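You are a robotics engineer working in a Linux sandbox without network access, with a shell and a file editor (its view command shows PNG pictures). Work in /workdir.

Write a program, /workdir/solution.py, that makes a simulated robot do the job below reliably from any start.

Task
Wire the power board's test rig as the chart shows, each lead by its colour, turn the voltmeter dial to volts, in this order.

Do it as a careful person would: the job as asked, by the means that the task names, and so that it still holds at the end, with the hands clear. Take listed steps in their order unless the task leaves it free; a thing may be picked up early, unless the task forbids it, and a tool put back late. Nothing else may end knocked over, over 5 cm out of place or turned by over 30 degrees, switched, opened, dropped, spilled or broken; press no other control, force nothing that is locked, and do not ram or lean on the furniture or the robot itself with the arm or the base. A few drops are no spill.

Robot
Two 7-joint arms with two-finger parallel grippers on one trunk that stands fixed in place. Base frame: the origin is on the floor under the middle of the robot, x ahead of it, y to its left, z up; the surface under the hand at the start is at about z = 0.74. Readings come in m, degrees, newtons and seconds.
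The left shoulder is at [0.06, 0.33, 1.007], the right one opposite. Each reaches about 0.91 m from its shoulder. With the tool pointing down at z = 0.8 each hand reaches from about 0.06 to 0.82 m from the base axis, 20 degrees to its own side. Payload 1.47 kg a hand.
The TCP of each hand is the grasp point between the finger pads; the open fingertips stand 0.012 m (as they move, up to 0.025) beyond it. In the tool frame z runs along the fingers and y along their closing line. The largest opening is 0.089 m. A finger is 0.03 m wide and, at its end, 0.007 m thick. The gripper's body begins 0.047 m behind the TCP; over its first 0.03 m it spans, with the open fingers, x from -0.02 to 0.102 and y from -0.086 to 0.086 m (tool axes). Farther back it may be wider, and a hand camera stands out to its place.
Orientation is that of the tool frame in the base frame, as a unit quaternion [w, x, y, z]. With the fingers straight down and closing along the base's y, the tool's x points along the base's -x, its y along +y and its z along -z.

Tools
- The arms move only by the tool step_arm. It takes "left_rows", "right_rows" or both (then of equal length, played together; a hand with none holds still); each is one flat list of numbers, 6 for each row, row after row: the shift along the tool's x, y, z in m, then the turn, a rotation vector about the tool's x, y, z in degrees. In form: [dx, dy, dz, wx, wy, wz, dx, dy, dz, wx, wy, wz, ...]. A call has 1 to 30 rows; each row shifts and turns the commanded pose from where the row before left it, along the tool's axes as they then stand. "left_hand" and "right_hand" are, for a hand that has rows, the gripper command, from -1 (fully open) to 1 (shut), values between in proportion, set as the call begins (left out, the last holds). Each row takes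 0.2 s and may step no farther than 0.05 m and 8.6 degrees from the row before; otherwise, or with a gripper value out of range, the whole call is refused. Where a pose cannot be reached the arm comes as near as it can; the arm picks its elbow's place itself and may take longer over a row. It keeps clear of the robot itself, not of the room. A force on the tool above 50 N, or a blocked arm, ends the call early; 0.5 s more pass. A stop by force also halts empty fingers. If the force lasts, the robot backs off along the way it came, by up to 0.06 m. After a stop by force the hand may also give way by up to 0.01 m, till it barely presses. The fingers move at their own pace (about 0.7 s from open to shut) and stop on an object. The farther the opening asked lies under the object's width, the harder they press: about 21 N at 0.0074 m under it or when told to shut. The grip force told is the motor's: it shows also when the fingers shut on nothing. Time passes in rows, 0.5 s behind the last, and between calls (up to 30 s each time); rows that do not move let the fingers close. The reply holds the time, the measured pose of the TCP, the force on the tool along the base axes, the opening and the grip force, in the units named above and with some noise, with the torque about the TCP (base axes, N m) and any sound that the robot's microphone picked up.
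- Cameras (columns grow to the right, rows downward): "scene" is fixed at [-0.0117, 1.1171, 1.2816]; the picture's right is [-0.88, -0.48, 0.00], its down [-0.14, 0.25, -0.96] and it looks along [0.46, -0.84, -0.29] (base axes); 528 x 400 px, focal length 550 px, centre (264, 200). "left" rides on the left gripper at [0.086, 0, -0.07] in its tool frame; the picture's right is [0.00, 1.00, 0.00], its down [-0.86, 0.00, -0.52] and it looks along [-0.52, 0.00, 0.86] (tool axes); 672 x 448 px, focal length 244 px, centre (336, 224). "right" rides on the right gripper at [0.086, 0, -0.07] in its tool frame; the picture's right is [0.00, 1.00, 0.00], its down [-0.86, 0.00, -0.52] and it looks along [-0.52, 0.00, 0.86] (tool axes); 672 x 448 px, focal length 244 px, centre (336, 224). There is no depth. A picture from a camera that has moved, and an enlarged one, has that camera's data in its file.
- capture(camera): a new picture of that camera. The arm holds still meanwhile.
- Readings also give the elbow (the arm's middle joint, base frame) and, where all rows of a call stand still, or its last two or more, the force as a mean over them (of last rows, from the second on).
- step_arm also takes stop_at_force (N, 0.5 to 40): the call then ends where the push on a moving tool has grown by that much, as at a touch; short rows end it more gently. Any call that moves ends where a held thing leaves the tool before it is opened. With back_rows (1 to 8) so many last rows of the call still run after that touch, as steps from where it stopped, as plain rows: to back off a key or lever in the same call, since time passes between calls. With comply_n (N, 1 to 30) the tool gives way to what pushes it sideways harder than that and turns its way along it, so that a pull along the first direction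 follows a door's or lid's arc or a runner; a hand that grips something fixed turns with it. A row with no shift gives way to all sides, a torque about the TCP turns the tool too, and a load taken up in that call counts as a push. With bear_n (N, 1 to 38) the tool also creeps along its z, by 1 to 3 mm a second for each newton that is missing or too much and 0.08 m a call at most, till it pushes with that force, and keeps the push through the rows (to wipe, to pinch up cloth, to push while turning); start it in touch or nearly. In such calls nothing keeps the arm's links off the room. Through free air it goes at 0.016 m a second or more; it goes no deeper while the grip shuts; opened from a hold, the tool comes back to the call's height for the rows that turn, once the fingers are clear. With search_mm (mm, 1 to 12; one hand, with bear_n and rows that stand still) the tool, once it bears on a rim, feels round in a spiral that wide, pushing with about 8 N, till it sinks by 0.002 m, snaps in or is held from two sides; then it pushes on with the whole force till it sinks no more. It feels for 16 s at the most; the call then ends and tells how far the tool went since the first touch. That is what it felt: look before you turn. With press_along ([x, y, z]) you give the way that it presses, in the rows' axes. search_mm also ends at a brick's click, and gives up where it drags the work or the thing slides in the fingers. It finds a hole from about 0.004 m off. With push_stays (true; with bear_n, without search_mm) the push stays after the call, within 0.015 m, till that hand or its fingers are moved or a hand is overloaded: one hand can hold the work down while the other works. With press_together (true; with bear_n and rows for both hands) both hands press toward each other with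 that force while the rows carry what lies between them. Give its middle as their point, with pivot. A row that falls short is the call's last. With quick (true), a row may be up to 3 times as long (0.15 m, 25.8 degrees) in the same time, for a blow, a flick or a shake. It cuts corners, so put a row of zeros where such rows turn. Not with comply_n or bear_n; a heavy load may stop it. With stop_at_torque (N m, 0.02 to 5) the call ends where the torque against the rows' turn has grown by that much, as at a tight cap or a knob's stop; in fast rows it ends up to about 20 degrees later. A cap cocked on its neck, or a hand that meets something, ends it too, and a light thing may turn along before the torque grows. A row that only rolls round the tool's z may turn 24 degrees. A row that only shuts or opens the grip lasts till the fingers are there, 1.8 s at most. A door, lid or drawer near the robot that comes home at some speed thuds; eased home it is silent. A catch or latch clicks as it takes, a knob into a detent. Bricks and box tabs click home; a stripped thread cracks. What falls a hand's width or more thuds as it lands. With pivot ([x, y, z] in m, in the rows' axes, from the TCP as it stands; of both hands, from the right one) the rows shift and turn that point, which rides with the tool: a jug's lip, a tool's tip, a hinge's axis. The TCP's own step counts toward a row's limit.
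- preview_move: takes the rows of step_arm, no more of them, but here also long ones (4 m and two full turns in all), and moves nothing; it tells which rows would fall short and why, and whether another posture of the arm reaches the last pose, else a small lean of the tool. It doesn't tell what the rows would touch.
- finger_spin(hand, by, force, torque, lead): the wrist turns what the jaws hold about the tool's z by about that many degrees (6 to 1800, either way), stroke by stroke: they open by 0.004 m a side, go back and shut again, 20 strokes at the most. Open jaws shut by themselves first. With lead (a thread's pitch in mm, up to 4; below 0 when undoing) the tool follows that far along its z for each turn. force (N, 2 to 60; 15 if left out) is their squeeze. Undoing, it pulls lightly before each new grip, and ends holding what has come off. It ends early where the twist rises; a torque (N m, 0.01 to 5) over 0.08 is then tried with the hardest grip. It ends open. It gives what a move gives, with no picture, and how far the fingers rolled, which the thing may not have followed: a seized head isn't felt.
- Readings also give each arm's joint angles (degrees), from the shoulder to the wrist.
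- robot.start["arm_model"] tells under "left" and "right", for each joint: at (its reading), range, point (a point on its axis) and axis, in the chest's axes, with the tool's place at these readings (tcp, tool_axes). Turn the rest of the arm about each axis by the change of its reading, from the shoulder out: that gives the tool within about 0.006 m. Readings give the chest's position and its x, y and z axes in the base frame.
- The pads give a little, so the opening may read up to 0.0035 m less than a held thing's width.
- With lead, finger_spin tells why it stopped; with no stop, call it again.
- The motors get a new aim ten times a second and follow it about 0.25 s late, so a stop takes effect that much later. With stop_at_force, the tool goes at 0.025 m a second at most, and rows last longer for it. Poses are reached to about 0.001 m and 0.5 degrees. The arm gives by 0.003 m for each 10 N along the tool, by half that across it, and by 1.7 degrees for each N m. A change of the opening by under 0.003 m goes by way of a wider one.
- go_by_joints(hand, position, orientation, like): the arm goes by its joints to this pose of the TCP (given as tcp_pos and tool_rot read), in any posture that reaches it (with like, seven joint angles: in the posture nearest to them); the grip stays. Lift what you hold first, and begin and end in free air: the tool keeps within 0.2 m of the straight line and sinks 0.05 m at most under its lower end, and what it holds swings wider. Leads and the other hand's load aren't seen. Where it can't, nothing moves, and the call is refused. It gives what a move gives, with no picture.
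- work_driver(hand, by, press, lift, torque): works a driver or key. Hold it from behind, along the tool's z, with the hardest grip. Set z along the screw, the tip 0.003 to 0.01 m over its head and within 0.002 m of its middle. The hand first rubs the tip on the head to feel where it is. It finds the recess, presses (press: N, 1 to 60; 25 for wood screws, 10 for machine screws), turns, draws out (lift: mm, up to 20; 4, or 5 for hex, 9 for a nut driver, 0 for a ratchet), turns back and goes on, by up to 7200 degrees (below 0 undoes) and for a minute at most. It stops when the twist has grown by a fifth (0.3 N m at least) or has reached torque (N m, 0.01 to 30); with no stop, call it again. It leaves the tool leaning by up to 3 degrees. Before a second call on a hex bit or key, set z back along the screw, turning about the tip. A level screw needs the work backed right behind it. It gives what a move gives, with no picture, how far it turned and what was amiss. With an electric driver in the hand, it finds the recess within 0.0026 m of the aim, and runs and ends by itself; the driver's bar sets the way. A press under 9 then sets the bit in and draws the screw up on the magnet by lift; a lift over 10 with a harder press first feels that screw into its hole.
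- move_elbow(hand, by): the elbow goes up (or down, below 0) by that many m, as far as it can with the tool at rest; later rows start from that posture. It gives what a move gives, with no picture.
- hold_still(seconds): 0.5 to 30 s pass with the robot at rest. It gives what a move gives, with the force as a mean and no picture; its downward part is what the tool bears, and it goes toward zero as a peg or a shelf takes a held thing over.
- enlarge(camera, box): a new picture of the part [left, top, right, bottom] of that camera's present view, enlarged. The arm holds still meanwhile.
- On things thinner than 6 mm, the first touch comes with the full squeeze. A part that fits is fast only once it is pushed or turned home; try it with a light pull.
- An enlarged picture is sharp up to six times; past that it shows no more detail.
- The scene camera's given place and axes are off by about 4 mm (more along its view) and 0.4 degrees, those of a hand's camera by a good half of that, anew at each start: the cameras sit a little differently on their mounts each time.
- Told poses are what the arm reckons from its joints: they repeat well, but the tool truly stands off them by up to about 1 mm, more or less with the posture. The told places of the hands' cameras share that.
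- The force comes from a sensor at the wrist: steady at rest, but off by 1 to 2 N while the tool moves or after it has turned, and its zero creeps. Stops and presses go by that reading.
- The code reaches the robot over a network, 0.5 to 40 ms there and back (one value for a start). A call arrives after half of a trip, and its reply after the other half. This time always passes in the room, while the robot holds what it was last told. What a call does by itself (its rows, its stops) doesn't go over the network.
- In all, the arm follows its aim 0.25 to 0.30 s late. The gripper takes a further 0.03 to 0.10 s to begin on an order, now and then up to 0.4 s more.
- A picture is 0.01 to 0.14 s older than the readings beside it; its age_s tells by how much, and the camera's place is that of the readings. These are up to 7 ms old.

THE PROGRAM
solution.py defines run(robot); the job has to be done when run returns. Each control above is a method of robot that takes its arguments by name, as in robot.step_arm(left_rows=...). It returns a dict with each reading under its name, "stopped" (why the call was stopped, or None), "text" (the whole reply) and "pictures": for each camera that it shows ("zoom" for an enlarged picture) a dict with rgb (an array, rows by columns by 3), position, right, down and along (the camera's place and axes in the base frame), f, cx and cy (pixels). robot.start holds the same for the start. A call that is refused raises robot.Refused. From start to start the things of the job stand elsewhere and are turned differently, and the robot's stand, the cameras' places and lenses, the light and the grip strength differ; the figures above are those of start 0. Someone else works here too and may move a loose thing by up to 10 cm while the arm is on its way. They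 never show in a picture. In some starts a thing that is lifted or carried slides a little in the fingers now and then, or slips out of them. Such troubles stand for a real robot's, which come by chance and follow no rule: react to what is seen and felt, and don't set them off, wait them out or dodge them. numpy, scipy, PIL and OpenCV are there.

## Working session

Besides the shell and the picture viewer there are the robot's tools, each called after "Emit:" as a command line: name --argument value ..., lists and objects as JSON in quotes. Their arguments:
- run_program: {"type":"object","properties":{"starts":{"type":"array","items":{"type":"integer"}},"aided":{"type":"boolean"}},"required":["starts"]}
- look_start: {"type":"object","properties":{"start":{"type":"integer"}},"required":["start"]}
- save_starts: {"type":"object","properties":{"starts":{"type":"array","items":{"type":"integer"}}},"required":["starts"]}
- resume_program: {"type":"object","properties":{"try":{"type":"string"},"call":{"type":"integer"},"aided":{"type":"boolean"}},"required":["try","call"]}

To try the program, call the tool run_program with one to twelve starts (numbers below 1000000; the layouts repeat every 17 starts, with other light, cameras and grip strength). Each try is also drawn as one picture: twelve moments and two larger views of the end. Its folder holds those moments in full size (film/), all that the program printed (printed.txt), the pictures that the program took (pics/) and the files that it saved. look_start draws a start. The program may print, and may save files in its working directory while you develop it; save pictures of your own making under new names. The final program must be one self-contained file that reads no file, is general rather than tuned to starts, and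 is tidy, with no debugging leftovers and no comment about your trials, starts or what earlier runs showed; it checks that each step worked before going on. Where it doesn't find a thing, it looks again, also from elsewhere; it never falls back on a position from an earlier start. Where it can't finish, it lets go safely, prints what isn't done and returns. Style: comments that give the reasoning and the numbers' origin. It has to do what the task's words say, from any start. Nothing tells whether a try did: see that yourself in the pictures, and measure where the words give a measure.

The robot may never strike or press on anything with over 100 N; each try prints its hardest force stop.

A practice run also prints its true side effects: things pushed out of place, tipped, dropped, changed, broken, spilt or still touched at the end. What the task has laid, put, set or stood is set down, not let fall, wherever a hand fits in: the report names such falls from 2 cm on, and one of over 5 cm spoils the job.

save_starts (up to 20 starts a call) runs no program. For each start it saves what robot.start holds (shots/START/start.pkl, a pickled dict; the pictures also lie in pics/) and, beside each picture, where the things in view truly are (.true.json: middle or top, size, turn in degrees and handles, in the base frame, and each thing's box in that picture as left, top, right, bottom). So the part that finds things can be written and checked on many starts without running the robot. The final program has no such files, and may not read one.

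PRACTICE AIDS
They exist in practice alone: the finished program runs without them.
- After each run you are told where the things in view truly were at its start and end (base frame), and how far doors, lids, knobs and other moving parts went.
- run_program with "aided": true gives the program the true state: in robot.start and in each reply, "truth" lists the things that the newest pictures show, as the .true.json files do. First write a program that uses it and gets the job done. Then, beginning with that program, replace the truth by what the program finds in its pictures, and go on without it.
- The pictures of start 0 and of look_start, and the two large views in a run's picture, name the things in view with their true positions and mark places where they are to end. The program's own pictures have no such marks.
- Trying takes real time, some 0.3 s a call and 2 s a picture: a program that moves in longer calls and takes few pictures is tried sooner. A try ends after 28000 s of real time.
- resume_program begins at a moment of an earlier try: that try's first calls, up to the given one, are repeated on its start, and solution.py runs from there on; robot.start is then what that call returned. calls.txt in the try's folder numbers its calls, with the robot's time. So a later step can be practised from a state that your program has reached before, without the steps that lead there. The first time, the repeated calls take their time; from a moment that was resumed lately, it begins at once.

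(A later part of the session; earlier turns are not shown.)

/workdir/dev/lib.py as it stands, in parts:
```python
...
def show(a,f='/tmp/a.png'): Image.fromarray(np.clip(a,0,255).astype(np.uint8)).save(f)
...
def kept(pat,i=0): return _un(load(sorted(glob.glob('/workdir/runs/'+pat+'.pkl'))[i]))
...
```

Emit:
run_program --starts '[55,72,70,62,64]'

```text
start 55: the program ran to its end; ended at 1300 s after 500 calls; force stops 0; side effects: none; picture: runs/021_start55/film.png
truly, at the start (base frame, m): red test lead middle [0.337, 0.085, 0.743]; red test plug middle [0.457, 0.139, 0.746], turned 102.0 degrees; red test plug middle [0.467, 0.083, 0.746], turned 99.0 degrees; yellow test lead middle [0.315, 0.359, 0.743]; yellow test plug middle [0.445, 0.346, 0.746], turned 72.0 degrees; yellow test plug middle [0.428, 0.292, 0.746], turned 72.0 degrees; blue test lead middle [0.336, -0.231, 0.743]; blue test plug middle [0.429, -0.139, 0.746], turned 122.0 degrees; blue test plug middle [0.459, -0.187, 0.746], turned 120.0 degrees; green test lead middle [0.34, 0.005, 0.743]; green test plug middle [0.471, -0.002, 0.746], turned 78.0 degrees; green test plug middle [0.455, -0.056, 0.746], turned 76.0 degrees; black test lead middle [0.368, -0.241, 0.745]; black test plug middle [0.488, -0.294, 0.746], turned 54.0 degrees; black test plug middle [0.454, -0.339, 0.746], turned 53.0 degrees; voltmeter dial middle [0.585, -0.285, 0.848], turned to 0.0 degrees (shut 0.0, open 120.0)
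truly, at the end (base frame, m): red test lead middle [0.459, 0.244, 0.767]; red test plug middle [0.533, 0.376, 0.782], turned 90.0 degrees; red test plug middle [0.533, 0.241, 0.782], turned 90.0 degrees; yellow test lead middle [0.425, 0.201, 0.76]; yellow test plug middle [0.533, 0.324, 0.782], turned 90.0 degrees; yellow test plug middle [0.533, 0.067, 0.782], turned 90.0 degrees; blue test lead middle [0.415, 0.108, 0.763]; blue test plug middle [0.533, 0.021, 0.782], turned -90.0 degrees; blue test plug middle [0.533, 0.195, 0.782], turned -90.0 degrees; green test lead middle [0.506, -0.089, 0.777]; green test plug middle [0.533, -0.208, 0.782], turned 89.0 degrees; green test plug middle [0.533, -0.071, 0.782], turned -90.0 degrees; black test lead middle [0.429, -0.183, 0.76]; black test plug middle [0.533, -0.26, 0.782], turned 90.0 degrees; black test plug middle [0.53, -0.117, 0.782], turned 90.0 degrees; voltmeter dial middle [0.585, -0.285, 0.848], turned to 60.1 degrees (shut 0.0, open 120.0)
truly, parts that move: voltmeter dial turns from 0 (shut) to 120 (open) degrees: 0 at the start, 0 to 60.1 on the way, 60.1 at the end
All five leads are wired as the chart shows, and the dial is at VOLTS.

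start 72: the program ran to its end; ended at 904 s after 391 calls; force stops 0; side effects: none; picture: runs/021_start72/film.png
truly, at the start (base frame, m): red test lead middle [0.337, 0.085, 0.743]; red test plug middle [0.457, 0.139, 0.746], turned 102.0 degrees; red test plug middle [0.467, 0.083, 0.746], turned 99.0 degrees; yellow test lead middle [0.315, 0.359, 0.743]; yellow test plug middle [0.445, 0.346, 0.746], turned 72.0 degrees; yellow test plug middle [0.428, 0.292, 0.746], turned 72.0 degrees; blue test lead middle [0.336, -0.231, 0.743]; blue test plug middle [0.429, -0.139, 0.746], turned 122.0 degrees; blue test plug middle [0.459, -0.187, 0.746], turned 120.0 degrees; green test lead middle [0.34, 0.005, 0.743]; green test plug middle [0.471, -0.002, 0.746], turned 78.0 degrees; green test plug middle [0.455, -0.056, 0.746], turned 76.0 degrees; black test lead middle [0.368, -0.241, 0.745]; black test plug middle [0.488, -0.294, 0.746], turned 54.0 degrees; black test plug middle [0.454, -0.339, 0.746], turned 53.0 degrees; voltmeter dial middle [0.585, -0.285, 0.848], turned to 0.0 degrees (shut 0.0, open 120.0)
truly, at the end (base frame, m): red test lead middle [0.44, 0.3, 0.767]; red test plug middle [0.533, 0.376, 0.782], turned 90.0 degrees; red test plug middle [0.533, 0.241, 0.782], turned 90.0 degrees; yellow test lead middle [0.429, 0.212, 0.759]; yellow test plug middle [0.533, 0.324, 0.782], turned 90.0 degrees; yellow test plug middle [0.533, 0.067, 0.782], turned 90.0 degrees; blue test lead middle [0.464, 0.147, 0.769]; blue test plug middle [0.533, 0.021, 0.782], turned 90.0 degrees; blue test plug middle [0.533, 0.195, 0.782], turned 90.0 degrees; green test lead middle [0.416, -0.152, 0.762]; green test plug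 middle [0.533, -0.071, 0.782], turned 90.0 degrees; green test plug middle [0.533, -0.208, 0.782], turned 90.0 degrees; black test lead middle [0.425, -0.19, 0.764]; black test plug middle [0.533, -0.117, 0.782], turned -90.0 degrees; black test plug middle [0.533, -0.26, 0.782], turned -90.0 degrees; voltmeter dial middle [0.585, -0.285, 0.848], turned to 60.0 degrees (shut 0.0, open 120.0)
truly, parts that move: voltmeter dial turns from 0 (shut) to 120 (open) degrees: 0 at the start, 0 to 60 on the way, 60 at the end
All five leads are wired as the chart shows, and the dial is at VOLTS.

start 70: the program ran to its end; ended at 3845 s after 1355 calls; force stops 0; side effects: none; picture: runs/021_start70/film.png
truly, at the start (base frame, m): red test lead middle [0.33, 0.173, 0.743]; red test plug middle [0.463, 0.183, 0.746], turned 83.0 degrees; red test plug middle [0.448, 0.131, 0.746], turned 85.0 degrees; yellow test lead middle [0.295, 0.355, 0.743]; yellow test plug middle [0.424, 0.333, 0.746], turned 68.0 degrees; yellow test plug middle [0.403, 0.281, 0.746], turned 68.0 degrees; blue test lead middle [0.399, -0.089, 0.743]; blue test plug middle [0.522, -0.135, 0.746], turned 57.0 degrees; blue test plug middle [0.492, -0.182, 0.746], turned 57.0 degrees; green test lead middle [0.385, 0.077, 0.744]; green test plug middle [0.505, 0.026, 0.746], turned 54.0 degrees; green test plug middle [0.473, -0.02, 0.746], turned 54.0 degrees; black test lead middle [0.277, -0.212, 0.743]; black test plug middle [0.39, -0.149, 0.746], turned 107.0 degrees; black test plug middle [0.407, -0.202, 0.746], turned 107.0 degrees; voltmeter dial middle [0.585, -0.285, 0.848], turned to 0.0 degrees (shut 0.0, open 120.0)
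truly, at the end (base frame, m): red test lead middle [0.439, 0.267, 0.764]; red test plug middle [0.533, 0.241, 0.782], turned 90.0 degrees; red test plug middle [0.533, 0.376, 0.782], turned 91.0 degrees; yellow test lead middle [0.426, 0.192, 0.761]; yellow test plug middle [0.533, 0.324, 0.782], turned 90.0 degrees; yellow test plug middle [0.533, 0.067, 0.782], turned 90.0 degrees; blue test lead middle [0.415, 0.117, 0.758]; blue test plug middle [0.533, 0.195, 0.782], turned 90.0 degrees; blue test plug middle [0.533, 0.021, 0.782], turned 90.0 degrees; green test lead middle [0.38, -0.15, 0.757]; green test plug middle [0.41, -0.101, 0.75], turned -37.0 degrees; green test plug middle [0.533, -0.208, 0.781], turned 89.0 degrees; black test lead middle [0.413, -0.188, 0.757]; black test plug middle [0.533, -0.117, 0.782], turned 90.0 degrees; black test plug middle [0.533, -0.26, 0.782], turned 90.0 degrees; voltmeter dial middle [0.585, -0.285, 0.848], turned to 0.0 degrees (shut 0.0, open 120.0)
truly, parts that move: voltmeter dial turns from 0 (shut) to 120 (open) degrees: 0 at the start, 0 to 0 on the way, 0 at the end
Traceback (most recent call last):
  File "solution.py", line 1824, in run
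    step()
    ~~~~^^
  File "solution.py", line 1753, in wire
    raise Trouble("not wired: " + self.unwired())
<run_path>.Trouble: not wired: green
Not done: wiring the leads, turning the dial to volts, checking the wiring (not wired: green).

start 62: the program ran to its end; ended at 1015 s after 458 calls; force stops 0; side effects: none; picture: runs/021_start62/film.png
truly, at the start (base frame, m): red test lead middle [0.369, -0.074, 0.743]; red test plug middle [0.468, 0.011, 0.746], turned 118.0 degrees; red test plug middle [0.494, -0.039, 0.746], turned 118.0 degrees; yellow test lead middle [0.413, 0.041, 0.743]; yellow test plug middle [0.527, 0.104, 0.746], turned 106.0 degrees; yellow test plug middle [0.543, 0.05, 0.746], turned 106.0 degrees; blue test lead middle [0.442, -0.217, 0.743]; blue test plug middle [0.566, -0.166, 0.746], turned 105.0 degrees; blue test plug middle [0.565, -0.208, 0.746], turned 108.0 degrees; green test lead middle [0.452, -0.087, 0.743]; green test plug middle [0.575, -0.045, 0.746], turned 97.0 degrees; green test plug middle [0.582, -0.101, 0.746], turned 97.0 degrees; black test lead middle [0.45, -0.296, 0.743]; black test plug middle [0.578, -0.258, 0.746], turned 101.0 degrees; black test plug middle [0.575, -0.318, 0.746], turned 94.0 degrees; voltmeter dial middle [0.685, -0.385, 0.848], turned to 0.0 degrees (shut 0.0, open 120.0)
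truly, at the end (base frame, m): red test lead middle [0.535, 0.191, 0.764]; red test plug middle [0.633, 0.141, 0.782], turned 90.0 degrees; red test plug middle [0.633, 0.276, 0.782], turned 90.0 degrees; yellow test lead middle [0.541, 0.1, 0.766]; yellow test plug middle [0.633, -0.033, 0.782], turned 90.0 degrees; yellow test plug middle [0.633, 0.224, 0.782], turned 90.0 degrees; blue test lead middle [0.513, 0.012, 0.761]; blue test plug middle [0.633, 0.095, 0.782], turned 90.0 degrees; blue test plug middle [0.633, -0.079, 0.782], turned 90.0 degrees; green test lead middle [0.511, -0.233, 0.76]; green test plug middle [0.633, -0.171, 0.782], turned 90.0 degrees; green test plug middle [0.633, -0.308, 0.782], turned 90.0 degrees; black test lead middle [0.511, -0.292, 0.76]; black test plug middle [0.633, -0.217, 0.782], turned 90.0 degrees; black test plug middle [0.633, -0.36, 0.782], turned 91.0 degrees; voltmeter dial middle [0.685, -0.385, 0.848], turned to 60.3 degrees (shut 0.0, open 120.0)
truly, parts that move: voltmeter dial turns from 0 (shut) to 120 (open) degrees: 0 at the start, 0 to 60.3 on the way, 60.3 at the end
All five leads are wired as the chart shows, and the dial is at VOLTS.

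start 64: the program ran to its end; ended at 1034 s after 470 calls; force stops 0; side effects: none; picture: runs/021_start64/film.png
truly, at the start (base frame, m): red test lead middle [0.521, 0.013, 0.743]; red test plug middle [0.612, 0.107, 0.746], turned 125.0 degrees; red test plug middle [0.642, 0.06, 0.746], turned 123.0 degrees; yellow test lead middle [0.468, 0.186, 0.743]; yellow test plug middle [0.595, 0.218, 0.746], turned 92.0 degrees; yellow test plug middle [0.597, 0.162, 0.746], turned 92.0 degrees; blue test lead middle [0.51, -0.154, 0.743]; blue test plug middle [0.631, -0.169, 0.746], turned 67.0 degrees; blue test plug middle [0.626, -0.231, 0.746], turned 67.0 degrees; green test lead middle [0.487, -0.071, 0.743]; green test plug middle [0.608, -0.023, 0.746], turned 103.0 degrees; green test plug middle [0.618, -0.08, 0.746], turned 100.0 degrees; black test lead middle [0.496, -0.413, 0.743]; black test plug middle [0.627, -0.42, 0.746], turned 75.0 degrees; black test plug middle [0.612, -0.474, 0.746], turned 75.0 degrees; voltmeter dial middle [0.735, -0.385, 0.848], turned to 0.0 degrees (shut 0.0, open 120.0)
truly, at the end (base frame, m): red test lead middle [0.561, 0.204, 0.76]; red test plug middle [0.683, 0.276, 0.782], turned 90.0 degrees; red test plug middle [0.683, 0.141, 0.782], turned 90.0 degrees; yellow test lead middle [0.576, 0.095, 0.76]; yellow test plug middle [0.683, 0.224, 0.782], turned 90.0 degrees; yellow test plug middle [0.683, -0.033, 0.782], turned 90.0 degrees; blue test lead middle [0.583, 0.011, 0.764]; blue test plug middle [0.683, -0.078, 0.782], turned 89.0 degrees; blue test plug middle [0.683, 0.095, 0.782], turned 90.0 degrees; green test lead middle [0.561, -0.238, 0.76]; green test plug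 middle [0.683, -0.171, 0.782], turned 90.0 degrees; green test plug middle [0.683, -0.308, 0.782], turned 90.0 degrees; black test lead middle [0.574, -0.29, 0.762]; black test plug middle [0.683, -0.36, 0.782], turned 90.0 degrees; black test plug middle [0.683, -0.217, 0.782], turned 90.0 degrees; voltmeter dial middle [0.735, -0.385, 0.848], turned to 59.8 degrees (shut 0.0, open 120.0)
truly, parts that move: voltmeter dial turns from 0 (shut) to 120 (open) degrees: 0 at the start, 0 to 59.9 on the way, 59.8 at the end
All five leads are wired as the chart shows, and the dial is at VOLTS.
```

```bash
cd /workdir && export OMP_NUM_THREADS=1; grep -n "WIRE\|SHIFT\|FAIL\|DRAW\|UNPLUG\|SURVEY.*\[(" runs/021_start70/log.txt | cut -c1-110 | sed 's/SURVEY.*} /SURVEY /' | head -90; python dev/seq.py 021_start70 0 50 0.5
```

```text
20:WIRE red 2 left [-0.098  0.153] -7 0.02
47:WIRE black 11 right [-0.152 -0.239] 17 0.02
76:WIRE yellow 1 left [-0.13   0.305] -22 0.02
105:WIRE red 0 left [-0.109  0.095] 0 0.02
135:DRAW green 37 right [-95. 133.] -69 [-231. -213.  -83.] 0.46
160:WIRE blue 6 right [-0.067 -0.205] -30 0.03
189:WIRE green 10 left [-0.156  0.089] 152 0.07
221:WIRE yellow 5 right [-0.127  0.202] -49 1.04
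223:SHIFT yellow 11 left [-169.  254.] 130 [-268.  106.  151.] -0.68
249:WIRE yellow 5 left [-0.203  0.083] -61 0.04
277:WIRE blue 3 right [-0.018 -0.155] -59 1.04
279:SHIFT blue 18 left [-133. -103.] 48 [-274.   89.   53.] -0.93
309:WIRE blue 3 left [-0.145  0.061] 31 0.03
338:WIRE green 8 right [-0.174 -0.228] -153 0.09
360:  FAIL not plugged in
376:WIRE green 8 right [-0.167 -0.234] -106 0.32
395:  FAIL not plugged in
411:WIRE green 8 right [-0.168 -0.234] -76 0.55
413:SHIFT green 15 left [-152. -134.] 40 [-145. -185.   71.] -0.74
438:WIRE green 8 right [-0.128 -0.28 ] -55 0.03
460:  FAIL not plugged in
476:WIRE green 8 right [-0.132 -0.277] -54 0.3
496:  FAIL not plugged in
512:WIRE green 8 right [-0.126 -0.276] -56 0.55
514:SHIFT green 7 right [-142. -253.] -61 [-231. -412.  -66.] -0.73
540:UNPLUG green 49.4 right [ -60. -240.] 0 [-297.   65.  -66.] 1.47
563:WIRE green 10 right [-0.244 -0.261] -30 0.02
583:  FAIL not plugged in
597:WIRE green 10 left [-0.278 -0.013] 62 0.39
627:WIRE green 8 right [-0.235 -0.264] -12 0.33
646:  FAIL not plugged in
660:WIRE green 8 right [-0.218 -0.26 ] -20 1.29
662:SHIFT green 23 right [-179. -300.] -27 [-216. -209.  -70.] -1.59
689:WIRE green 8 right [-0.189 -0.136] 5 0.02
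708:  FAIL not plugged in
724:WIRE black 9 left [-0.229 -0.25 ] 111 0.06
753:WIRE green 8 right [-0.184 -0.141] 13 0.16
772:  FAIL not plugged in
788:WIRE green 8 right [-0.178 -0.136] 4 0.41
810:  FAIL not plugged in
826:WIRE green 8 right [-0.176 -0.144] 23 0.65
828:SHIFT green 9 right [-208. -168.] -91 [-240. -157.  -66.] -0.23
853:WIRE green 8 right [-0.199 -0.136] 14 0.2
872:  FAIL not plugged in
890:WIRE green 8 right [-0.192 -0.137] 17 0.57
892:SHIFT green 11 right [-234. -155.] -68 [-183. -119.  -61.] -0.17
899:  FAIL not there or not free
910:WIRE green 8 right [-0.19  -0.142] 31 0.52
912:SHIFT green 10 right [-219. -174.] -70 [-228. -125.  -63.] -0.12
937:UNPLUG green 49.4 right [ -60. -240.] 0 [-293.  106.    9.] 2.09
960:WIRE green 8 left [-0.298  0.096] 79 0.04
990:WIRE green 10 left [-0.231 -0.123] 123 0.06
997:  FAIL not there or not free
1007:WIRE green 10 left [-0.231 -0.122] 123 0.6
1009:  FAIL nothing frees it
1016:WIRE green 10 left [-0.231 -0.123] 123 1.09
1018:SHIFT green 7 right [-219. -150.] -102 [-268. -164.  -76.] -0.15
1044:WIRE green 10 left [-0.27  -0.135] 141 0.07
1064:  FAIL not plugged in
1080:WIRE green 10 left [-0.27  -0.135] 101 0.32
1099:  FAIL not plugged in
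1115:WIRE green 10 left [-0.275 -0.134] 88 0.56
1117:SHIFT green 7 right [-273. -165.] -72 [-302. -209.  -67.] -0.14
1144:UNPLUG green 49.4 left [ -60. -103.] 0 [-214.  277.  -25.] 1.38
1168:WIRE green 10 left [-0.233  0.257] 26 0.02
1197:WIRE green 8 right [-0.152 -0.171] -162 1.07
1199:SHIFT green 12 right [-101. -123.] -85 [-203.   -1.  -77.] -1.67
1209:  FAIL landed on something
1218:WIRE green 8 right [-0.155 -0.168] -153 1.07
1220:SHIFT green 16 left [-119.  -96.] 10 [-280. -203.    2.] -1.59
1233:  FAIL landed on something
1243:WIRE green 8 right [-0.155 -0.171] -162 1.07
1245:SHIFT green 11 right [ -99. -134.] -80 [-105.  -91. -125.] -1.56
1271:WIRE green 8 right [-0.121 -0.12 ] -150 2.32
1273:SHIFT green 10 right [-82. -82.] -94 [-191.  -53. -114.] -1.31
1300:WIRE green 8 right [-0.115 -0.079] -88 1.05
1302:SHIFT green 8 right [-130.  -38.] -39 [-254. -200.  -92.] -0.54
1312:  FAIL landed on something
1323:WIRE green 8 right [-0.116 -0.074] -81 1.05
1325:SHIFT green 10 right [-150.  -21.] -46 [-197.  -63.  -60.] -0.64
1350:UNPLUG green 49.4 right [ -60. -240.] 0 [-295. -567.  -30.] 1.41
1372:SURVEY [('green', (np.Tr
1374:WIRE green 8 right [-0.243 -0.231] 29 0.02
1396:  FAIL not plugged in
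1412:WIRE green 8 right [-0.24  -0.224] 6 0.29
1434:  FAIL not plugged in
1452:WIRE green 8 right [-0.247 -0.222] -9 0.53
1454:SHIFT green 7 right [-271. -216.] -34 [-236. -131.   -1.] -0.68
1480:WIRE green 10 right [-0.187 -0.295] 19 0.02
1510:WIRE green 8 right [-0.2   -0.129] -19 0.02
```

```bash
cd /workdir && for s in 55 72 62 64; do echo == $s; grep "SHIFT\|FAIL\|DRAW\|UNPLUG" runs/021_start$s/log.txt | cut -c1-100; done; grep -n "pressed" runs/021_start55/log.txt | tr '\n' ' '
```

```text
== 55
DRAW green 40 right [-149.   72.] -77 [-150. -303. -103.] 0.37
SHIFT blue 32 right [-255. -308.] 20 [-236.    7.   -5.] -2.25
SHIFT black 41 right [-146. -279.] -62 [-235. -438.  -68.] -0.89
  FAIL not plugged in
  FAIL not plugged in
SHIFT black 10 right [-216. -419.] -68 [-232. -279.  -76.] -1.39
  FAIL not plugged in
== 72
DRAW green 37 right [-174.   29.] -44 [-261. -377.  -80.] 0.38
SHIFT black 35 right [-198. -263.] 4 [-161. -519.  -33.] -1.19
== 62
DRAW red 33 left [-293.  -44.] 50 [-257.  299.    4.] 0.3
  FAIL not there or not free
  FAIL out of reach
  FAIL out of reach
SHIFT blue 32 right [-256. -130.] 11 [-262.  214.    8.] -2.01
== 64
DRAW green 19 left [-217.  170.] 31 [-292. -110.   23.] 0.29
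SHIFT yellow 21 left [-240.  301.] 116 [-191.  415.  160.] -0.38
SHIFT yellow 15 left [-156.  364.] 100 [-292.  361.   77.] -1.17
SHIFT blue 7 right [ -75. -149.] -11 [-180.  -80.  -25.] -1.06
508:  pressed 0 -0.1 516:  pressed 1 0.1 525:  pressed 2 -0.2 533:  pressed 3 -0.3 543:  pressed 5 -0.1 551:  pressed 6 0.1 565:  pressed 8 0.4 573:  pressed 9 0.6 582:  pressed 10 0.2 590:  pressed 11 0.4 
```

```bash
cd /workdir && sed -n '338,372p;376,396p;438,461p;563,584p' runs/021_start70/log.txt | sed 's/stopped in row/STOP/; s/: changed by as much.*//; s/; the commanded.*//; s/the right tool went since the first touch/went/; s/ j\[[^]]*\]//' | cut -c1-170
```

```text
WIRE green 8 right [-0.174 -0.228] -153 0.09
keep k037_wire
  635.6 l [-215.7  417.3  360.6] yaw 0 F[0.2, 0.2, 0.1] o32.6 
  635.6 r [-173.1 -227.2  198.7] yaw -153 F[-0.7, 2.0, 0.3] o32.6 
  637.0 r [-172.6 -227.4  130.2] yaw -153 F[-1.0, 1.4, 0.1] o24.4 
  638.2 r [-172.8 -227.5  128.8] yaw -153 F[-0.6, 1.9, 0.3] o24.4 
keep k038_close
  641.3 r [-169.9 -228.8   79. ] yaw -153 F[-0.6, 1.6, 0.2] o22.6 
  644.3 r [-171.2 -228.2   33.2] yaw -153 F[-0.1, 0.3, 0.0] o22.6 
  646.8 r [-171.3 -228.    26.6] yaw -153 F[-0.1, -0.3, 0.1] o22.6 STOP 10 
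  touch -0.1
  647.6 r [-171.3 -228.    26.6] yaw -153 F[-0.2, -0.2, -0.1] o22.6 
  648.5 r [-171.3 -228.    26.5] yaw -153 F[0.0, -0.4, -0.4] o11.8 
  650.7 r [-139.6 -212.8   29.4] yaw -153 F[-0.2, 0.1, -0.3] o11.8 
  660.9 r [ -82.3 -103.3   74.1] yaw -0 F[1.1, -1.8, -0.2] o11.8 
  662.2 r [ -63.8 -103.2   74.6] yaw -0 F[-0.4, -0.3, 0.3] o11.8 
  664.0 r [ -51.5 -103.2   62.4] yaw 0 F[-0.3, 0.1, 0.3] o11.8 
  666.1 r [ -37.3 -102.9   61.8] yaw 0 F[-3.3, 0.0, -1.3] o11.8 
  670.4 r [ -29.4 -103.1   59.7] yaw 0 F[-1.0, -0.5, 0.8] o11.8 STOP 19 
  687.6 r [ -28.5 -103.3   62.7] yaw 1 F[-3.8, 8.2, -11.4] o11.8 went: [0.0012, -0.0003, 0.003]
  704.5 r [ -27.6 -100.3   61.7] yaw -1 F[-11.3, -2.2, 0.0] o11.5 went: [0.0005, 0.0033, -0.0011]
  depth [-1.5 -2.9  0.9] False
  FAIL not plugged in
  707.7 r [ -59.7 -100.5   63.1] yaw -1 F[0.1, 0.2, -0.2] o11.8 
  716.3 r [-170.4 -228.7   73.7] yaw -153 F[0.0, 2.3, -0.2] o11.8 
  719.1 r [-170.4 -228.6   32.7] yaw -153 F[-0.6, -0.8, 0.2] o11.8 
  721.5 r [-170.2 -228.2   26.5] yaw -153 F[0.2, -0.4, 0.5] o11.5 STOP 10 
  touch -0.2
  722.5 r [-169.9 -228.1   26.6] yaw -153 F[0.5, 0.2, 0.5] o20.7 
  723.7 r [-170.1 -228.4   42.4] yaw -153 F[-0.3, -0.4, -0.7] o20.7 
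  724.7 r [-170.1 -228.4   42.3] yaw -153 F[-0.4, -0.4, -0.3] o31.4 
  726.9 r [-169.6 -228.4   82.4] yaw -153 F[-0.3, 0.2, 0.2] o31.4 
  736.2 r [-168.7 -228.2  301.8] yaw -153 F[0.1, 0.3, -0.1] o31.4 
  741.0 l [-170.1  299.7  390.8] yaw 0 F[-0.2, 0.2, -0.1] o32.6 
  741.0 r [-169.9 -299.7  390. ] yaw -0 F[0.3, -1.8, 0.0] o31.4 
WIRE green 8 right [-0.167 -0.234] -106 0.32
keep k040_wire
  746.9 l [-213.9  418.2  359.8] yaw 0 F[0.1, -0.1, 0.2] o32.6 
  746.9 r [-166.2 -232.1  198.8] yaw -106 F[0.9, 0.0, 0.0] o31.4 
  748.3 r [-166.7 -232.5  129.4] yaw -106 F[0.5, -0.9, -0.5] o23.7 
keep k041_close
  751.6 r [-167.2 -234.1   78.8] yaw -102 F[0.2, -0.7, -0.1] o23.7 
  754.6 r [-167.3 -233.5   33.2] yaw -102 F[0.4, 0.4, -0.1] o23.7 
  756.8 r [-167.1 -233.4   26.4] yaw -102 F[0.0, 0.0, 0.3] o23.7 STOP 8 
  touch -0.4
  757.6 r [-167.2 -233.5   26.4] yaw -102 F[-0.2, 0.3, 0.4] o23.7 
  758.5 r [-167.1 -233.5   27.5] yaw -102 F[0.2, -0.1, 0.5] o11.8 
  768.7 r [ -59.  -103.1   72.7] yaw -0 F[0.3, -1.7, -0.1] o11.8 
  770.5 r [ -45.  -102.9   62.6] yaw 0 F[0.0, -0.1, -0.1] o11.8 
  772.8 r [ -34.4 -102.5   61.3] yaw -0 F[-7.7, -1.8, 1.6] o11.8 
  775.9 r [ -34.  -101.7   61. ] yaw 0 F[-1.2, -0.2, 0.7] o11.8 STOP 13 
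  792.8 r [-33.7 -99.3  66.6] yaw 1 F[-8.8, 2.7, -0.5] o11.8 went: [0.0001, 0.0019, 0.0061]
  805.9 r [ -30.2 -101.7   68.7] yaw -0 F[-1.0, 0.1, 0.3] o11.8 went: [0.0035, -0.0022, 0.0019] STOP 2 : it sank and bears again, or is held from two sides
  depth [ 7.1 -1.5 -6.3] False
  FAIL not plugged in
  808.5 r [ -57.5 -101.3   69.2] yaw -0 F[-0.4, 0.3, -0.6] o11.8 
WIRE green 8 right [-0.128 -0.28 ] -55 0.03
keep k046_wire
  887.1 l [-214.1  417.6  360.4] yaw 0 F[0.2, 0.4, 0.4] o12.6 
  887.1 r [-127.5 -278.6  199. ] yaw -55 F[-0.6, -0.7, 0.3] o31.4 
  888.5 r [-128.7 -277.7  129.7] yaw -55 F[0.2, -0.8, -0.2] o23.7 
keep k047_close
  891.5 r [-129.3 -278.7   78.7] yaw -55 F[-0.2, -0.7, -0.3] o23.7 
  894.4 r [-127.9 -277.2   33.1] yaw -55 F[-0.4, -0.1, 0.2] o23.7 
  895.6 r [-128.6 -278.2   32. ] yaw -55 F[0.4, -0.2, -0.1] o23.7 
  896.8 r [-128.6 -278.    33.2] yaw -55 F[-0.3, 0.4, -0.2] o23.7 
  899.1 r [-129.5 -277.8   26.5] yaw -55 F[0.1, -0.1, 0.3] o23.7 STOP 9 
  touch -0.2
  899.9 r [-129.4 -277.8   26.5] yaw -55 F[-0.1, -0.2, 0.1] o23.7 
  900.9 r [-129.5 -277.8   26.5] yaw -55 F[0.2, 0.0, 0.1] o11.8 
  903.0 r [-148.2 -249.4   29.9] yaw -55 F[-0.4, -0.1, -0.2] o11.8 
  915.3 r [ -66.1 -102.9   74.4] yaw 0 F[0.1, -1.0, 0.2] o11.8 
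  917.0 r [ -50.9 -103.9   62.6] yaw 0 F[-0.3, 0.0, -0.3] o11.8 
  919.2 r [ -37.3 -102.7   62.5] yaw -0 F[-3.1, -2.4, 2.1] o11.8 
  923.3 r [ -30.3 -102.9   60. ] yaw -0 F[1.4, -0.1, -1.1] o11.8 STOP 18 
  940.5 r [ -28.7 -102.6   62.8] yaw 1 F[-4.0, 4.2, -9.2] o11.5 went: [0.0015, 0.0001, 0.0026]
  957.3 r [-27.7 -99.8  60.2] yaw -1 F[-7.1, -3.4, -2.6] o11.8 went: [0.0009, 0.003, -0.0024]
  depth [-1.4 -3.4  2.3] False
  FAIL not plugged in
  960.2 r [-59.9 -97.4  62.6] yaw -0 F[-0.3, 0.2, 0.4] o11.5 
WIRE green 10 right [-0.244 -0.261] -30 0.02
keep k057_wire
  1204.6 l [-214.5  418.6  359.6] yaw 0 F[0.2, 0.1, 0.6] o12.6 
  1204.6 r [-245.5 -260.1  199.3] yaw -30 F[0.2, -0.1, 0.0] o31.4 
  1206.0 r [-245.9 -260.   129.1] yaw -30 F[-0.4, -0.1, 0.6] o23.7 
keep k058_close
  1209.7 r [-245.  -260.7   79.1] yaw -29 F[-0.2, -0.4, 0.7] o22.9 
  1212.6 r [-244.3 -260.    33.3] yaw -29 F[-0.2, 0.0, 0.1] o22.9 
  1213.8 r [-245.2 -260.2   32. ] yaw -29 F[0.2, -0.1, -0.4] o22.9 
  1216.1 r [-245.4 -260.1   26.6] yaw -29 F[0.3, 0.1, -0.1] o22.9 STOP 9 
  touch -0.1
  1216.9 r [-245.4 -260.1   26.6] yaw -29 F[0.0, 0.0, 0.0] o22.9 
  1217.8 r [-245.5 -260.3   27. ] yaw -29 F[-0.1, -0.3, 0.5] o11.8 
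  1220.0 r [-276.3 -244.1   29.4] yaw -29 F[0.1, -0.1, -0.9] o11.8 
  1231.1 r [ -63.5 -239.4   72.9] yaw -0 F[-0.1, -0.6, 0.3] o11.8 
  1232.8 r [ -50.5 -239.5   63.1] yaw -0 F[-0.2, 0.1, 0.1] o11.8 
  1235.3 r [ -40.5 -240.5   61.9] yaw 0 F[-0.7, -0.1, -0.5] o11.8 STOP 8 
  1247.3 r [ -16.4 -240.8   47.4] yaw 0 F[-1.0, 0.1, -0.4] o11.8 went: [0.0242, -0.0004, -0.0142] STOP 2 : it sank and bears again, or is held from two sides
  1264.5 r [ -16.3 -236.9   45.2] yaw -0 F[-6.2, -2.1, -2.7] o11.5 went: [-0.0001, 0.0037, -0.0023]
  depth [-12.6  -3.1  17.4] False
  FAIL not plugged in
  1268.3 r [ -57.6 -235.5   48. ] yaw 0 F[0.0, -0.3, 0.2] o11.5 
```

```bash
cd /workdir && cat dev/close.py; grep -n "keep.*close" runs/021_start70/log.txt | sed -n '11,30p' | tr '\n' ' '
```

```text
# close.py run:k ... : close looks with the chains as traced
exec(open('dev/lib.py').read())
ims=[]
for a in sys.argv[1:]:
    run,k=a.split(':'); K=kept(f'{run}/k{int(k):03d}_close'); v=K['view']; im=v.rgb.copy(); t=kept(f'{run}/k*_survey')['table']
    for l in K['leads']:
        p=v.project(np.column_stack([l.chain,t+l.heights()]))
        for q in p:
            if abs(q).max()<2000: cv2.circle(im,tuple(map(int,q)),5,(255,255,255),-1); cv2.circle(im,tuple(map(int,q)),4,tuple(map(int,PAL[COLOURS.index(l.colour)])),-1)
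    cv2.drawMarker(im,tuple(map(int,v.project(np.r_[K['place'],t+.003]))),(255,0,255),0,30,2)
    cv2.putText(im,a[4:],(5,30),0,1,(255,255,0),2); ims.append(cv2.resize(im,None,fx=.6,fy=.6,interpolation=cv2.INTER_AREA))
while len(ims)%3: ims.append(ims[0]*0)
show(np.vstack([np.hstack(ims[i:i+3]) for i in range(0,len(ims),3)]))
314:keep k035_close 344:keep k038_close 381:keep k041_close 418:keep k044_close 443:keep k047_close 482:keep k050_close 519:keep k053_close 568:keep k058_close 603:keep k061_close 632:keep k064_close 668:keep k067_close 694:keep k070_close 729:keep k073_close 758:keep k076_close 795:keep k079_close 833:keep k082_close 858:keep k085_close 898:keep k088_close 917:keep k091_close 967:keep k096_close 
```

```bash
cd /workdir && export OMP_NUM_THREADS=1; cat > dev/t27.py <<'EOF'
exec(open('dev/lib.py').read())
ims=[]
for a in sys.argv[1:]:
    run,k=a.split(':'); K=kept(f'{run}/k{int(k):03d}_close'); v=K['view']; im=v.rgb.copy()
    cv2.putText(im,a[4:],(5,30),0,1,(255,255,0),2); ims.append(cv2.resize(im,None,fx=.7,fy=.7,interpolation=cv2.INTER_AREA))
while len(ims)%3: ims.append(ims[0]*0)
show(np.vstack([np.hstack(ims[i:i+3]) for i in range(0,len(ims),3)]))
EOF
python dev/t27.py 021_start70:23 021_start70:38 021_start70:41 021_start70:47 021_start70:58 021_start70:61 021_start70:64 021_start70:70 021_start70:76; cp /tmp/a.png /tmp/b.png; python dev/seq.py 021_start70 12 60 0.5
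```

```text
(no output)
```

View /tmp/b.png

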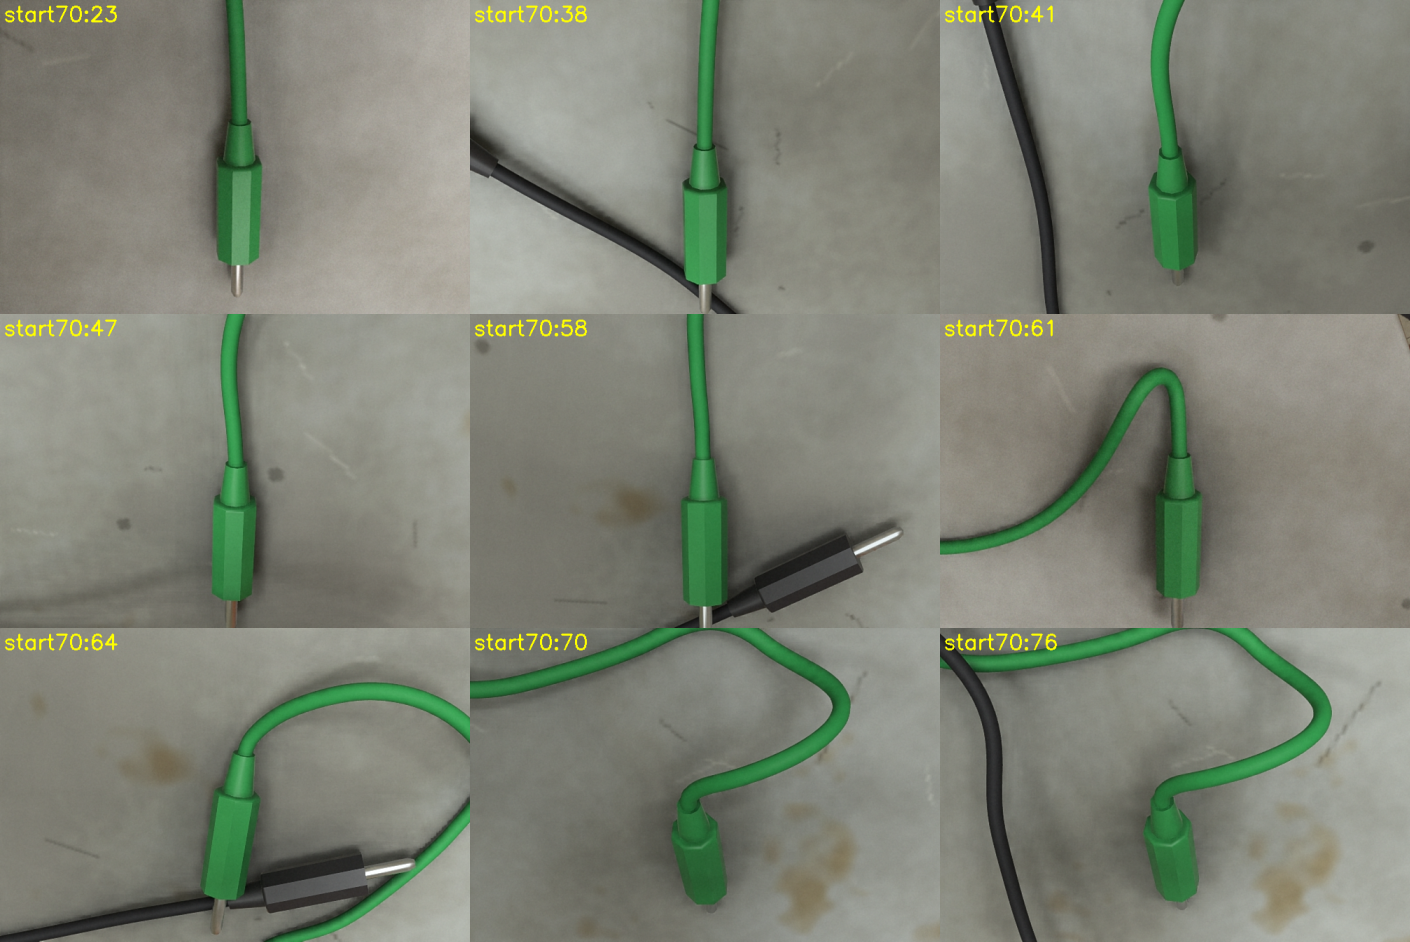

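View /tmp/a.png

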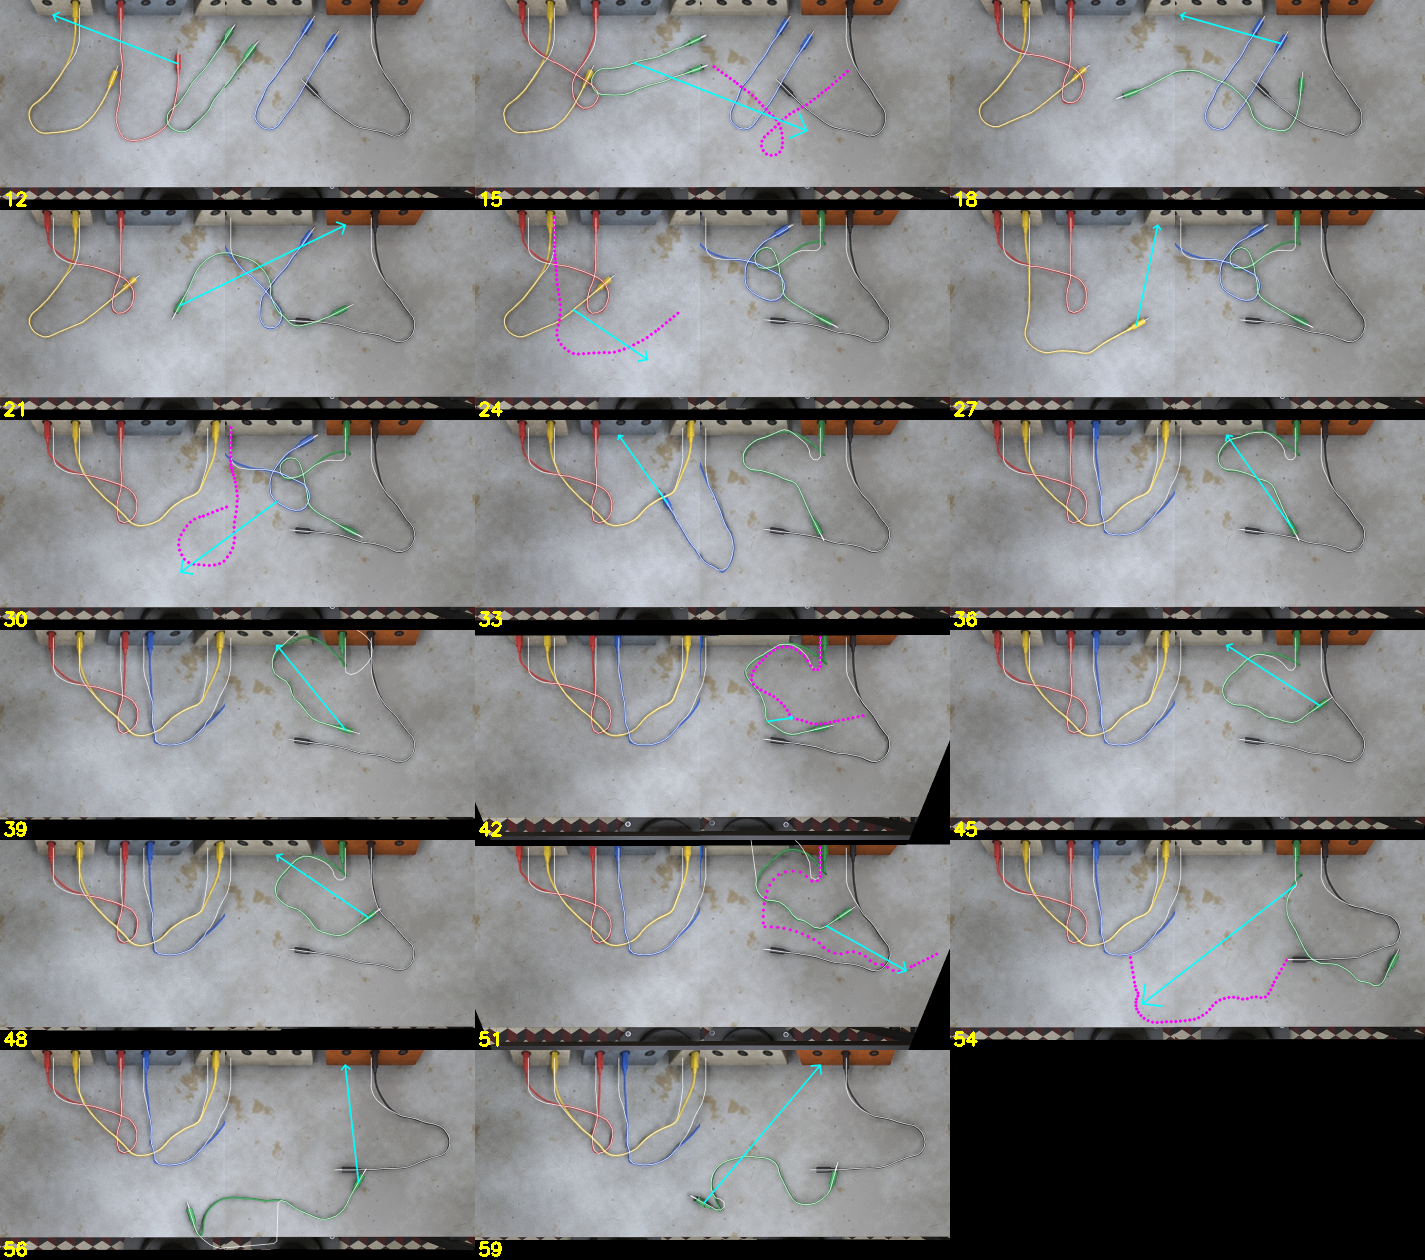

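```bash
cd /workdir && python - <<'EOF'
import glob,re,numpy as np
rows=[]
for f in sorted(glob.glob('runs/01[89]_*/log.txt')+glob.glob('runs/021_*/log.txt')):
    L=open(f).read().split('\n')
    for i,l in enumerate(L):
        if l.startswith('  depth'):
            d=[float(x) for x in re.findall(r'-?\d+\.\d*',l)]; ok=l.endswith('True')
            j=i
            while not L[j].startswith('WIRE'): j-=1
            n=sum('went since' in x for x in L[j:i]); k=[x for x in L[j:i] if '_close' in x][0][6:9]
            rows.append((f.split('/')[1],k,L[j].split()[1],ok,n,d))
ok=[r for r in rows if r[3]]
print(len(rows),len(ok),'searches',np.bincount([r[4] for r in ok]))
print('depth pct',np.percentile([r[5] for r in ok if r[4]==0],[1,10,50,90,99],axis=0).round(1).T)
for r in rows:
    if r[4] or not r[3]: print(r[0][:3]+r[0][9:],*r[1:])
EOF
grep -n -A22 "^UNPLUG" runs/021_start70/log.txt | sed -n '1,16p' | sed 's/ j\[[^]]*\]//' | cut -c1-190; sed -n '566,574p' runs/021_start55/log.txt | sed 's/ j\[[^]]*\]//'| cut -c1-150
```

```text
237 213 searches [173  34   6]
depth pct [[-4.5 -3.4 -0.3  1.   2.4]
 [-0.8 -0.5  0.   0.4  0.6]
 [ 0.   0.4  1.2  2.7  3.7]]
01828 017 red True 1 [-0.3, -0.6, -1.0]
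01835 008 red True 1 [-1.4, -1.2, 0.7]
01835 035 black True 1 [-1.8, -0.3, -2.3]
01835 041 green True 1 [-3.7, -0.2, -1.4]
01937 008 red True 1 [-3.7, -0.9, 1.0]
01937 017 black True 1 [-6.9, 0.7, 2.5]
01937 032 green True 1 [-5.8, 0.6, 0.3]
01937 035 black True 1 [-6.4, 0.7, 0.3]
01938 011 yellow True 1 [-3.8, 1.0, 1.0]
01938 014 black True 1 [-5.4, 1.2, 1.1]
01938 020 blue False 2 [-0.7, -2.7, 1.4]
01938 029 blue True 2 [-0.4, -0.3, -0.4]
01939 005 red True 1 [-6.0, 0.1, 0.7]
01939 008 yellow True 1 [-4.6, 1.7, 0.2]
01939 011 blue True 1 [-4.7, 0.4, 0.7]
01939 026 black True 1 [-4.6, 1.2, 0.3]
01940 011 red True 1 [-0.1, -0.3, -2.6]
01941 008 black True 1 [-2.5, 0.3, -0.8]
01941 017 red True 1 [-7.2, -0.1, 1.1]
01941 023 green True 1 [-6.7, 1.3, 0.8]
01941 035 black True 1 [-4.4, 2.7, 1.5]
01942 005 yellow True 1 [-6.1, -1.3, 1.8]
01942 011 green True 1 [-6.9, 0.7, 1.1]
01942 014 black True 1 [-6.8, -0.3, 1.1]
01942 026 blue True 1 [-5.2, 0.2, 0.2]
01942 029 black True 1 [-6.5, 0.1, 1.3]
01942 058 yellow True 2 [-1.7, -0.6, 0.7]
01944 026 green False 2 [3.4, -1.9, -0.6]
01944 029 green True 2 [-1.8, 1.1, 4.7]
01947 041 blue True 1 [-4.6, 0.1, 1.0]
02155 013 yellow True 1 [0.8, 0.7, -0.9]
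02155 016 black True 1 [-3.0, -0.4, 0.3]
02155 025 green True 2 [-1.0, 1.6, 2.3]
02155 040 black False 2 [-3.7, -3.0, 2.3]
02155 043 black False 2 [1.5, -2.3, 2.7]
02155 052 black False 2 [2.0, -2.9, -0.6]
02162 008 green True 1 [-4.6, -0.5, 0.1]
02162 011 yellow True 1 [-0.4, 0.1, -0.7]
02162 020 red True 1 [-5.7, 1.1, 1.2]
02162 026 red True 1 [-2.5, -0.3, -1.2]
02170 008 black True 1 [-3.2, -0.6, -0.5]
02170 038 green False 2 [-1.5, -2.9, 0.9]
02170 041 green False 2 [7.1, -1.5, -6.3]
02170 047 green False 2 [-1.4, -3.4, 2.3]
02170 050 green False 2 [6.4, -7.6, 7.3]
02170 058 green False 2 [-12.6, -3.1, 17.4]
02170 064 green False 2 [8.6, 4.5, 6.9]
02170 070 green False 2 [1.3, -1.9, -10.0]
02170 076 green False 2 [7.1, 3.4, 5.9]
02170 079 green False 2 [-1.8, -1.4, -11.2]
02170 085 green False 2 [1.4, 0.6, -9.8]
02170 106 green False 2 [1.8, -2.5, -5.3]
02170 109 green False 2 [4.8, -4.4, -6.7]
02170 140 green False 2 [5.8, -2.4, -7.6]
02170 143 green False 2 [2.4, -0.2, -10.5]
02170 152 green False 2 [5.4, 0.4, -5.8]
02170 155 green False 2 [4.5, -2.1, -10.8]
02170 161 green False 2 [7.2, -1.5, -3.2]
02170 164 green False 2 [9.7, 2.7, 4.3]
02170 172 green False 2 [-3.7, 3.4, -19.9]
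02172 011 yellow True 1 [0.4, -0.2, 0.1]
02172 023 red True 2 [0.5, -0.7, -2.0]
02172 026 blue True 1 [-0.1, -0.2, -0.4]
02172 032 green True 2 [0.6, -2.3, -1.2]
540:UNPLUG green 49.4 right [ -60. -240.] 0 [-297.   65.  -66.] 1.47
541-keep k055_shift
542-  1148.7 l [-214.4  417.8  360.6] yaw 0 F[0.3, 0.1, 0.5] o12.6 
543-  1148.7 r [ -53.6 -240.9  221.6] yaw -0 F[0.0, -1.4, 0.0] o12.9 
544-  1153.3 r [ -53.9 -239.2  121.3] yaw -0 F[0.6, 0.4, 0.4] o21.5 
545-  1155.9 r [ -30.1 -240.1   75.5] yaw -0 F[-0.2, 0.0, -0.1] o21.5 
546-  1157.7 r [ -24.  -239.8   61.6] yaw 1 F[-0.1, -0.5, -0.4] o21.5 
547-  1158.7 r [ -24.2 -240.1   61.5] yaw 0 F[-0.5, -1.2, 0.1] o11.8 
548-  1161.6 r [ -47.8 -239.5   63.3] yaw -0 F[0.2, -0.3, -0.5] o11.8 heard: pop
549-  1178.6 r [-297.9   66.9   70.9] yaw -65 F[-0.3, 1.4, 0.2] o11.8 
550-  1181.2 r [-297.9   66.7   33.4] yaw -65 F[0.1, 0.3, 0.1] o11.8 
551-  1183.1 r [-297.9   67.1   29.3] yaw -65 F[-0.2, 0.0, 1.0] o11.8 stopped in row 7 : changed by as much as was asked; the commanded pose now lies on the row's line, as far along as the t
552-  touch 2.5
553-  1184.1 r [-298.    67.1   29.2] yaw -65 F[-0.1, -0.1, 0.2] o20.4 
554-  1185.3 r [-297.9   66.6   45.1] yaw -65 F[-0.1, -0.2, -0.2] o20.4 
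555-  1186.7 r [-297.8   66.7   45.4] yaw -65 F[0.2, -0.2, -0.4] o31.4 
  1210.2 r [ -53.4 -103.9  121. ] yaw -0 F[0.2, 0.1, -0.1] o19.6 
  1212.6 r [ -54.2 -148.6  121.3] yaw -0 F[-0.1, 0.0, 0.1] o22.0 
  1215.2 r [ -30.7 -148.9   75.2] yaw -0 F[0.1, -0.3, 0.0] o22.0 
  1217.0 r [ -23.9 -148.9   62.6] yaw -0 F[-0.1, 0.0, -0.2] o22.0 
  1217.9 r [ -24.1 -148.5   62.7] yaw 0 F[-0.6, 1.2, 0.0] o12.0 
  1220.2 r [ -23.4 -148.5   62.7] yaw 0 F[-0.4, 1.1, 0.1] o12.0 stopped in row 9 : changed by as much as was asked; the commanded pose now lies on the
  1221.2 r [ -22.6 -148.9   63. ] yaw 0 F[0.0, 0.2, 0.1] o19.6 
  pressed 9 0.6
  1224.4 r [ -54.8 -149.3  120.5] yaw -0 F[-0.1, -0.2, -0.1] o19.6 
```

```bash
cd /workdir && export OMP_NUM_THREADS=1; grep -n "WIRE black\|depth" runs/021_start55/log.txt | tail -9 | cut -c1-90; python dev/t27.py 021_start55:40 021_start55:43 021_start55:52 021_start55:55 019_start38:20 019_start44:26; cp /tmp/a.png /tmp/b.png; python dev/seq.py 021_start55 32 62 0.7
```

```text
329:  depth [ 1.7 -0.2  0.5] True
341:WIRE black 9 right [-0.197 -0.509] -79 0.04
360:  depth [-3.7 -3.   2.3] False
377:WIRE black 9 right [-0.199 -0.496] -87 0.31
395:  depth [ 1.5 -2.3  2.7] False
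412:WIRE black 9 right [-0.198 -0.473] -85 1.04
460:  depth [-0.6 -0.6  0.8] True
471:WIRE black 9 right [-0.224 -0.359] -96 0.04
488:  depth [ 2.  -2.9 -0.6] FalseTraceback (most recent call last):
  File "/workdir/dev/t27.py", line 4, in <module>
    run,k=a.split(':'); K=kept(f'{run}/k{int(k):03d}_close'); v=K['view']; im=v.rgb.copy()
                          ~~~~^^^^^^^^^^^^^^^^^^^^^^^^^^^^^^
  File "<string>", line 29, in kept
IndexError: list index out of range
```

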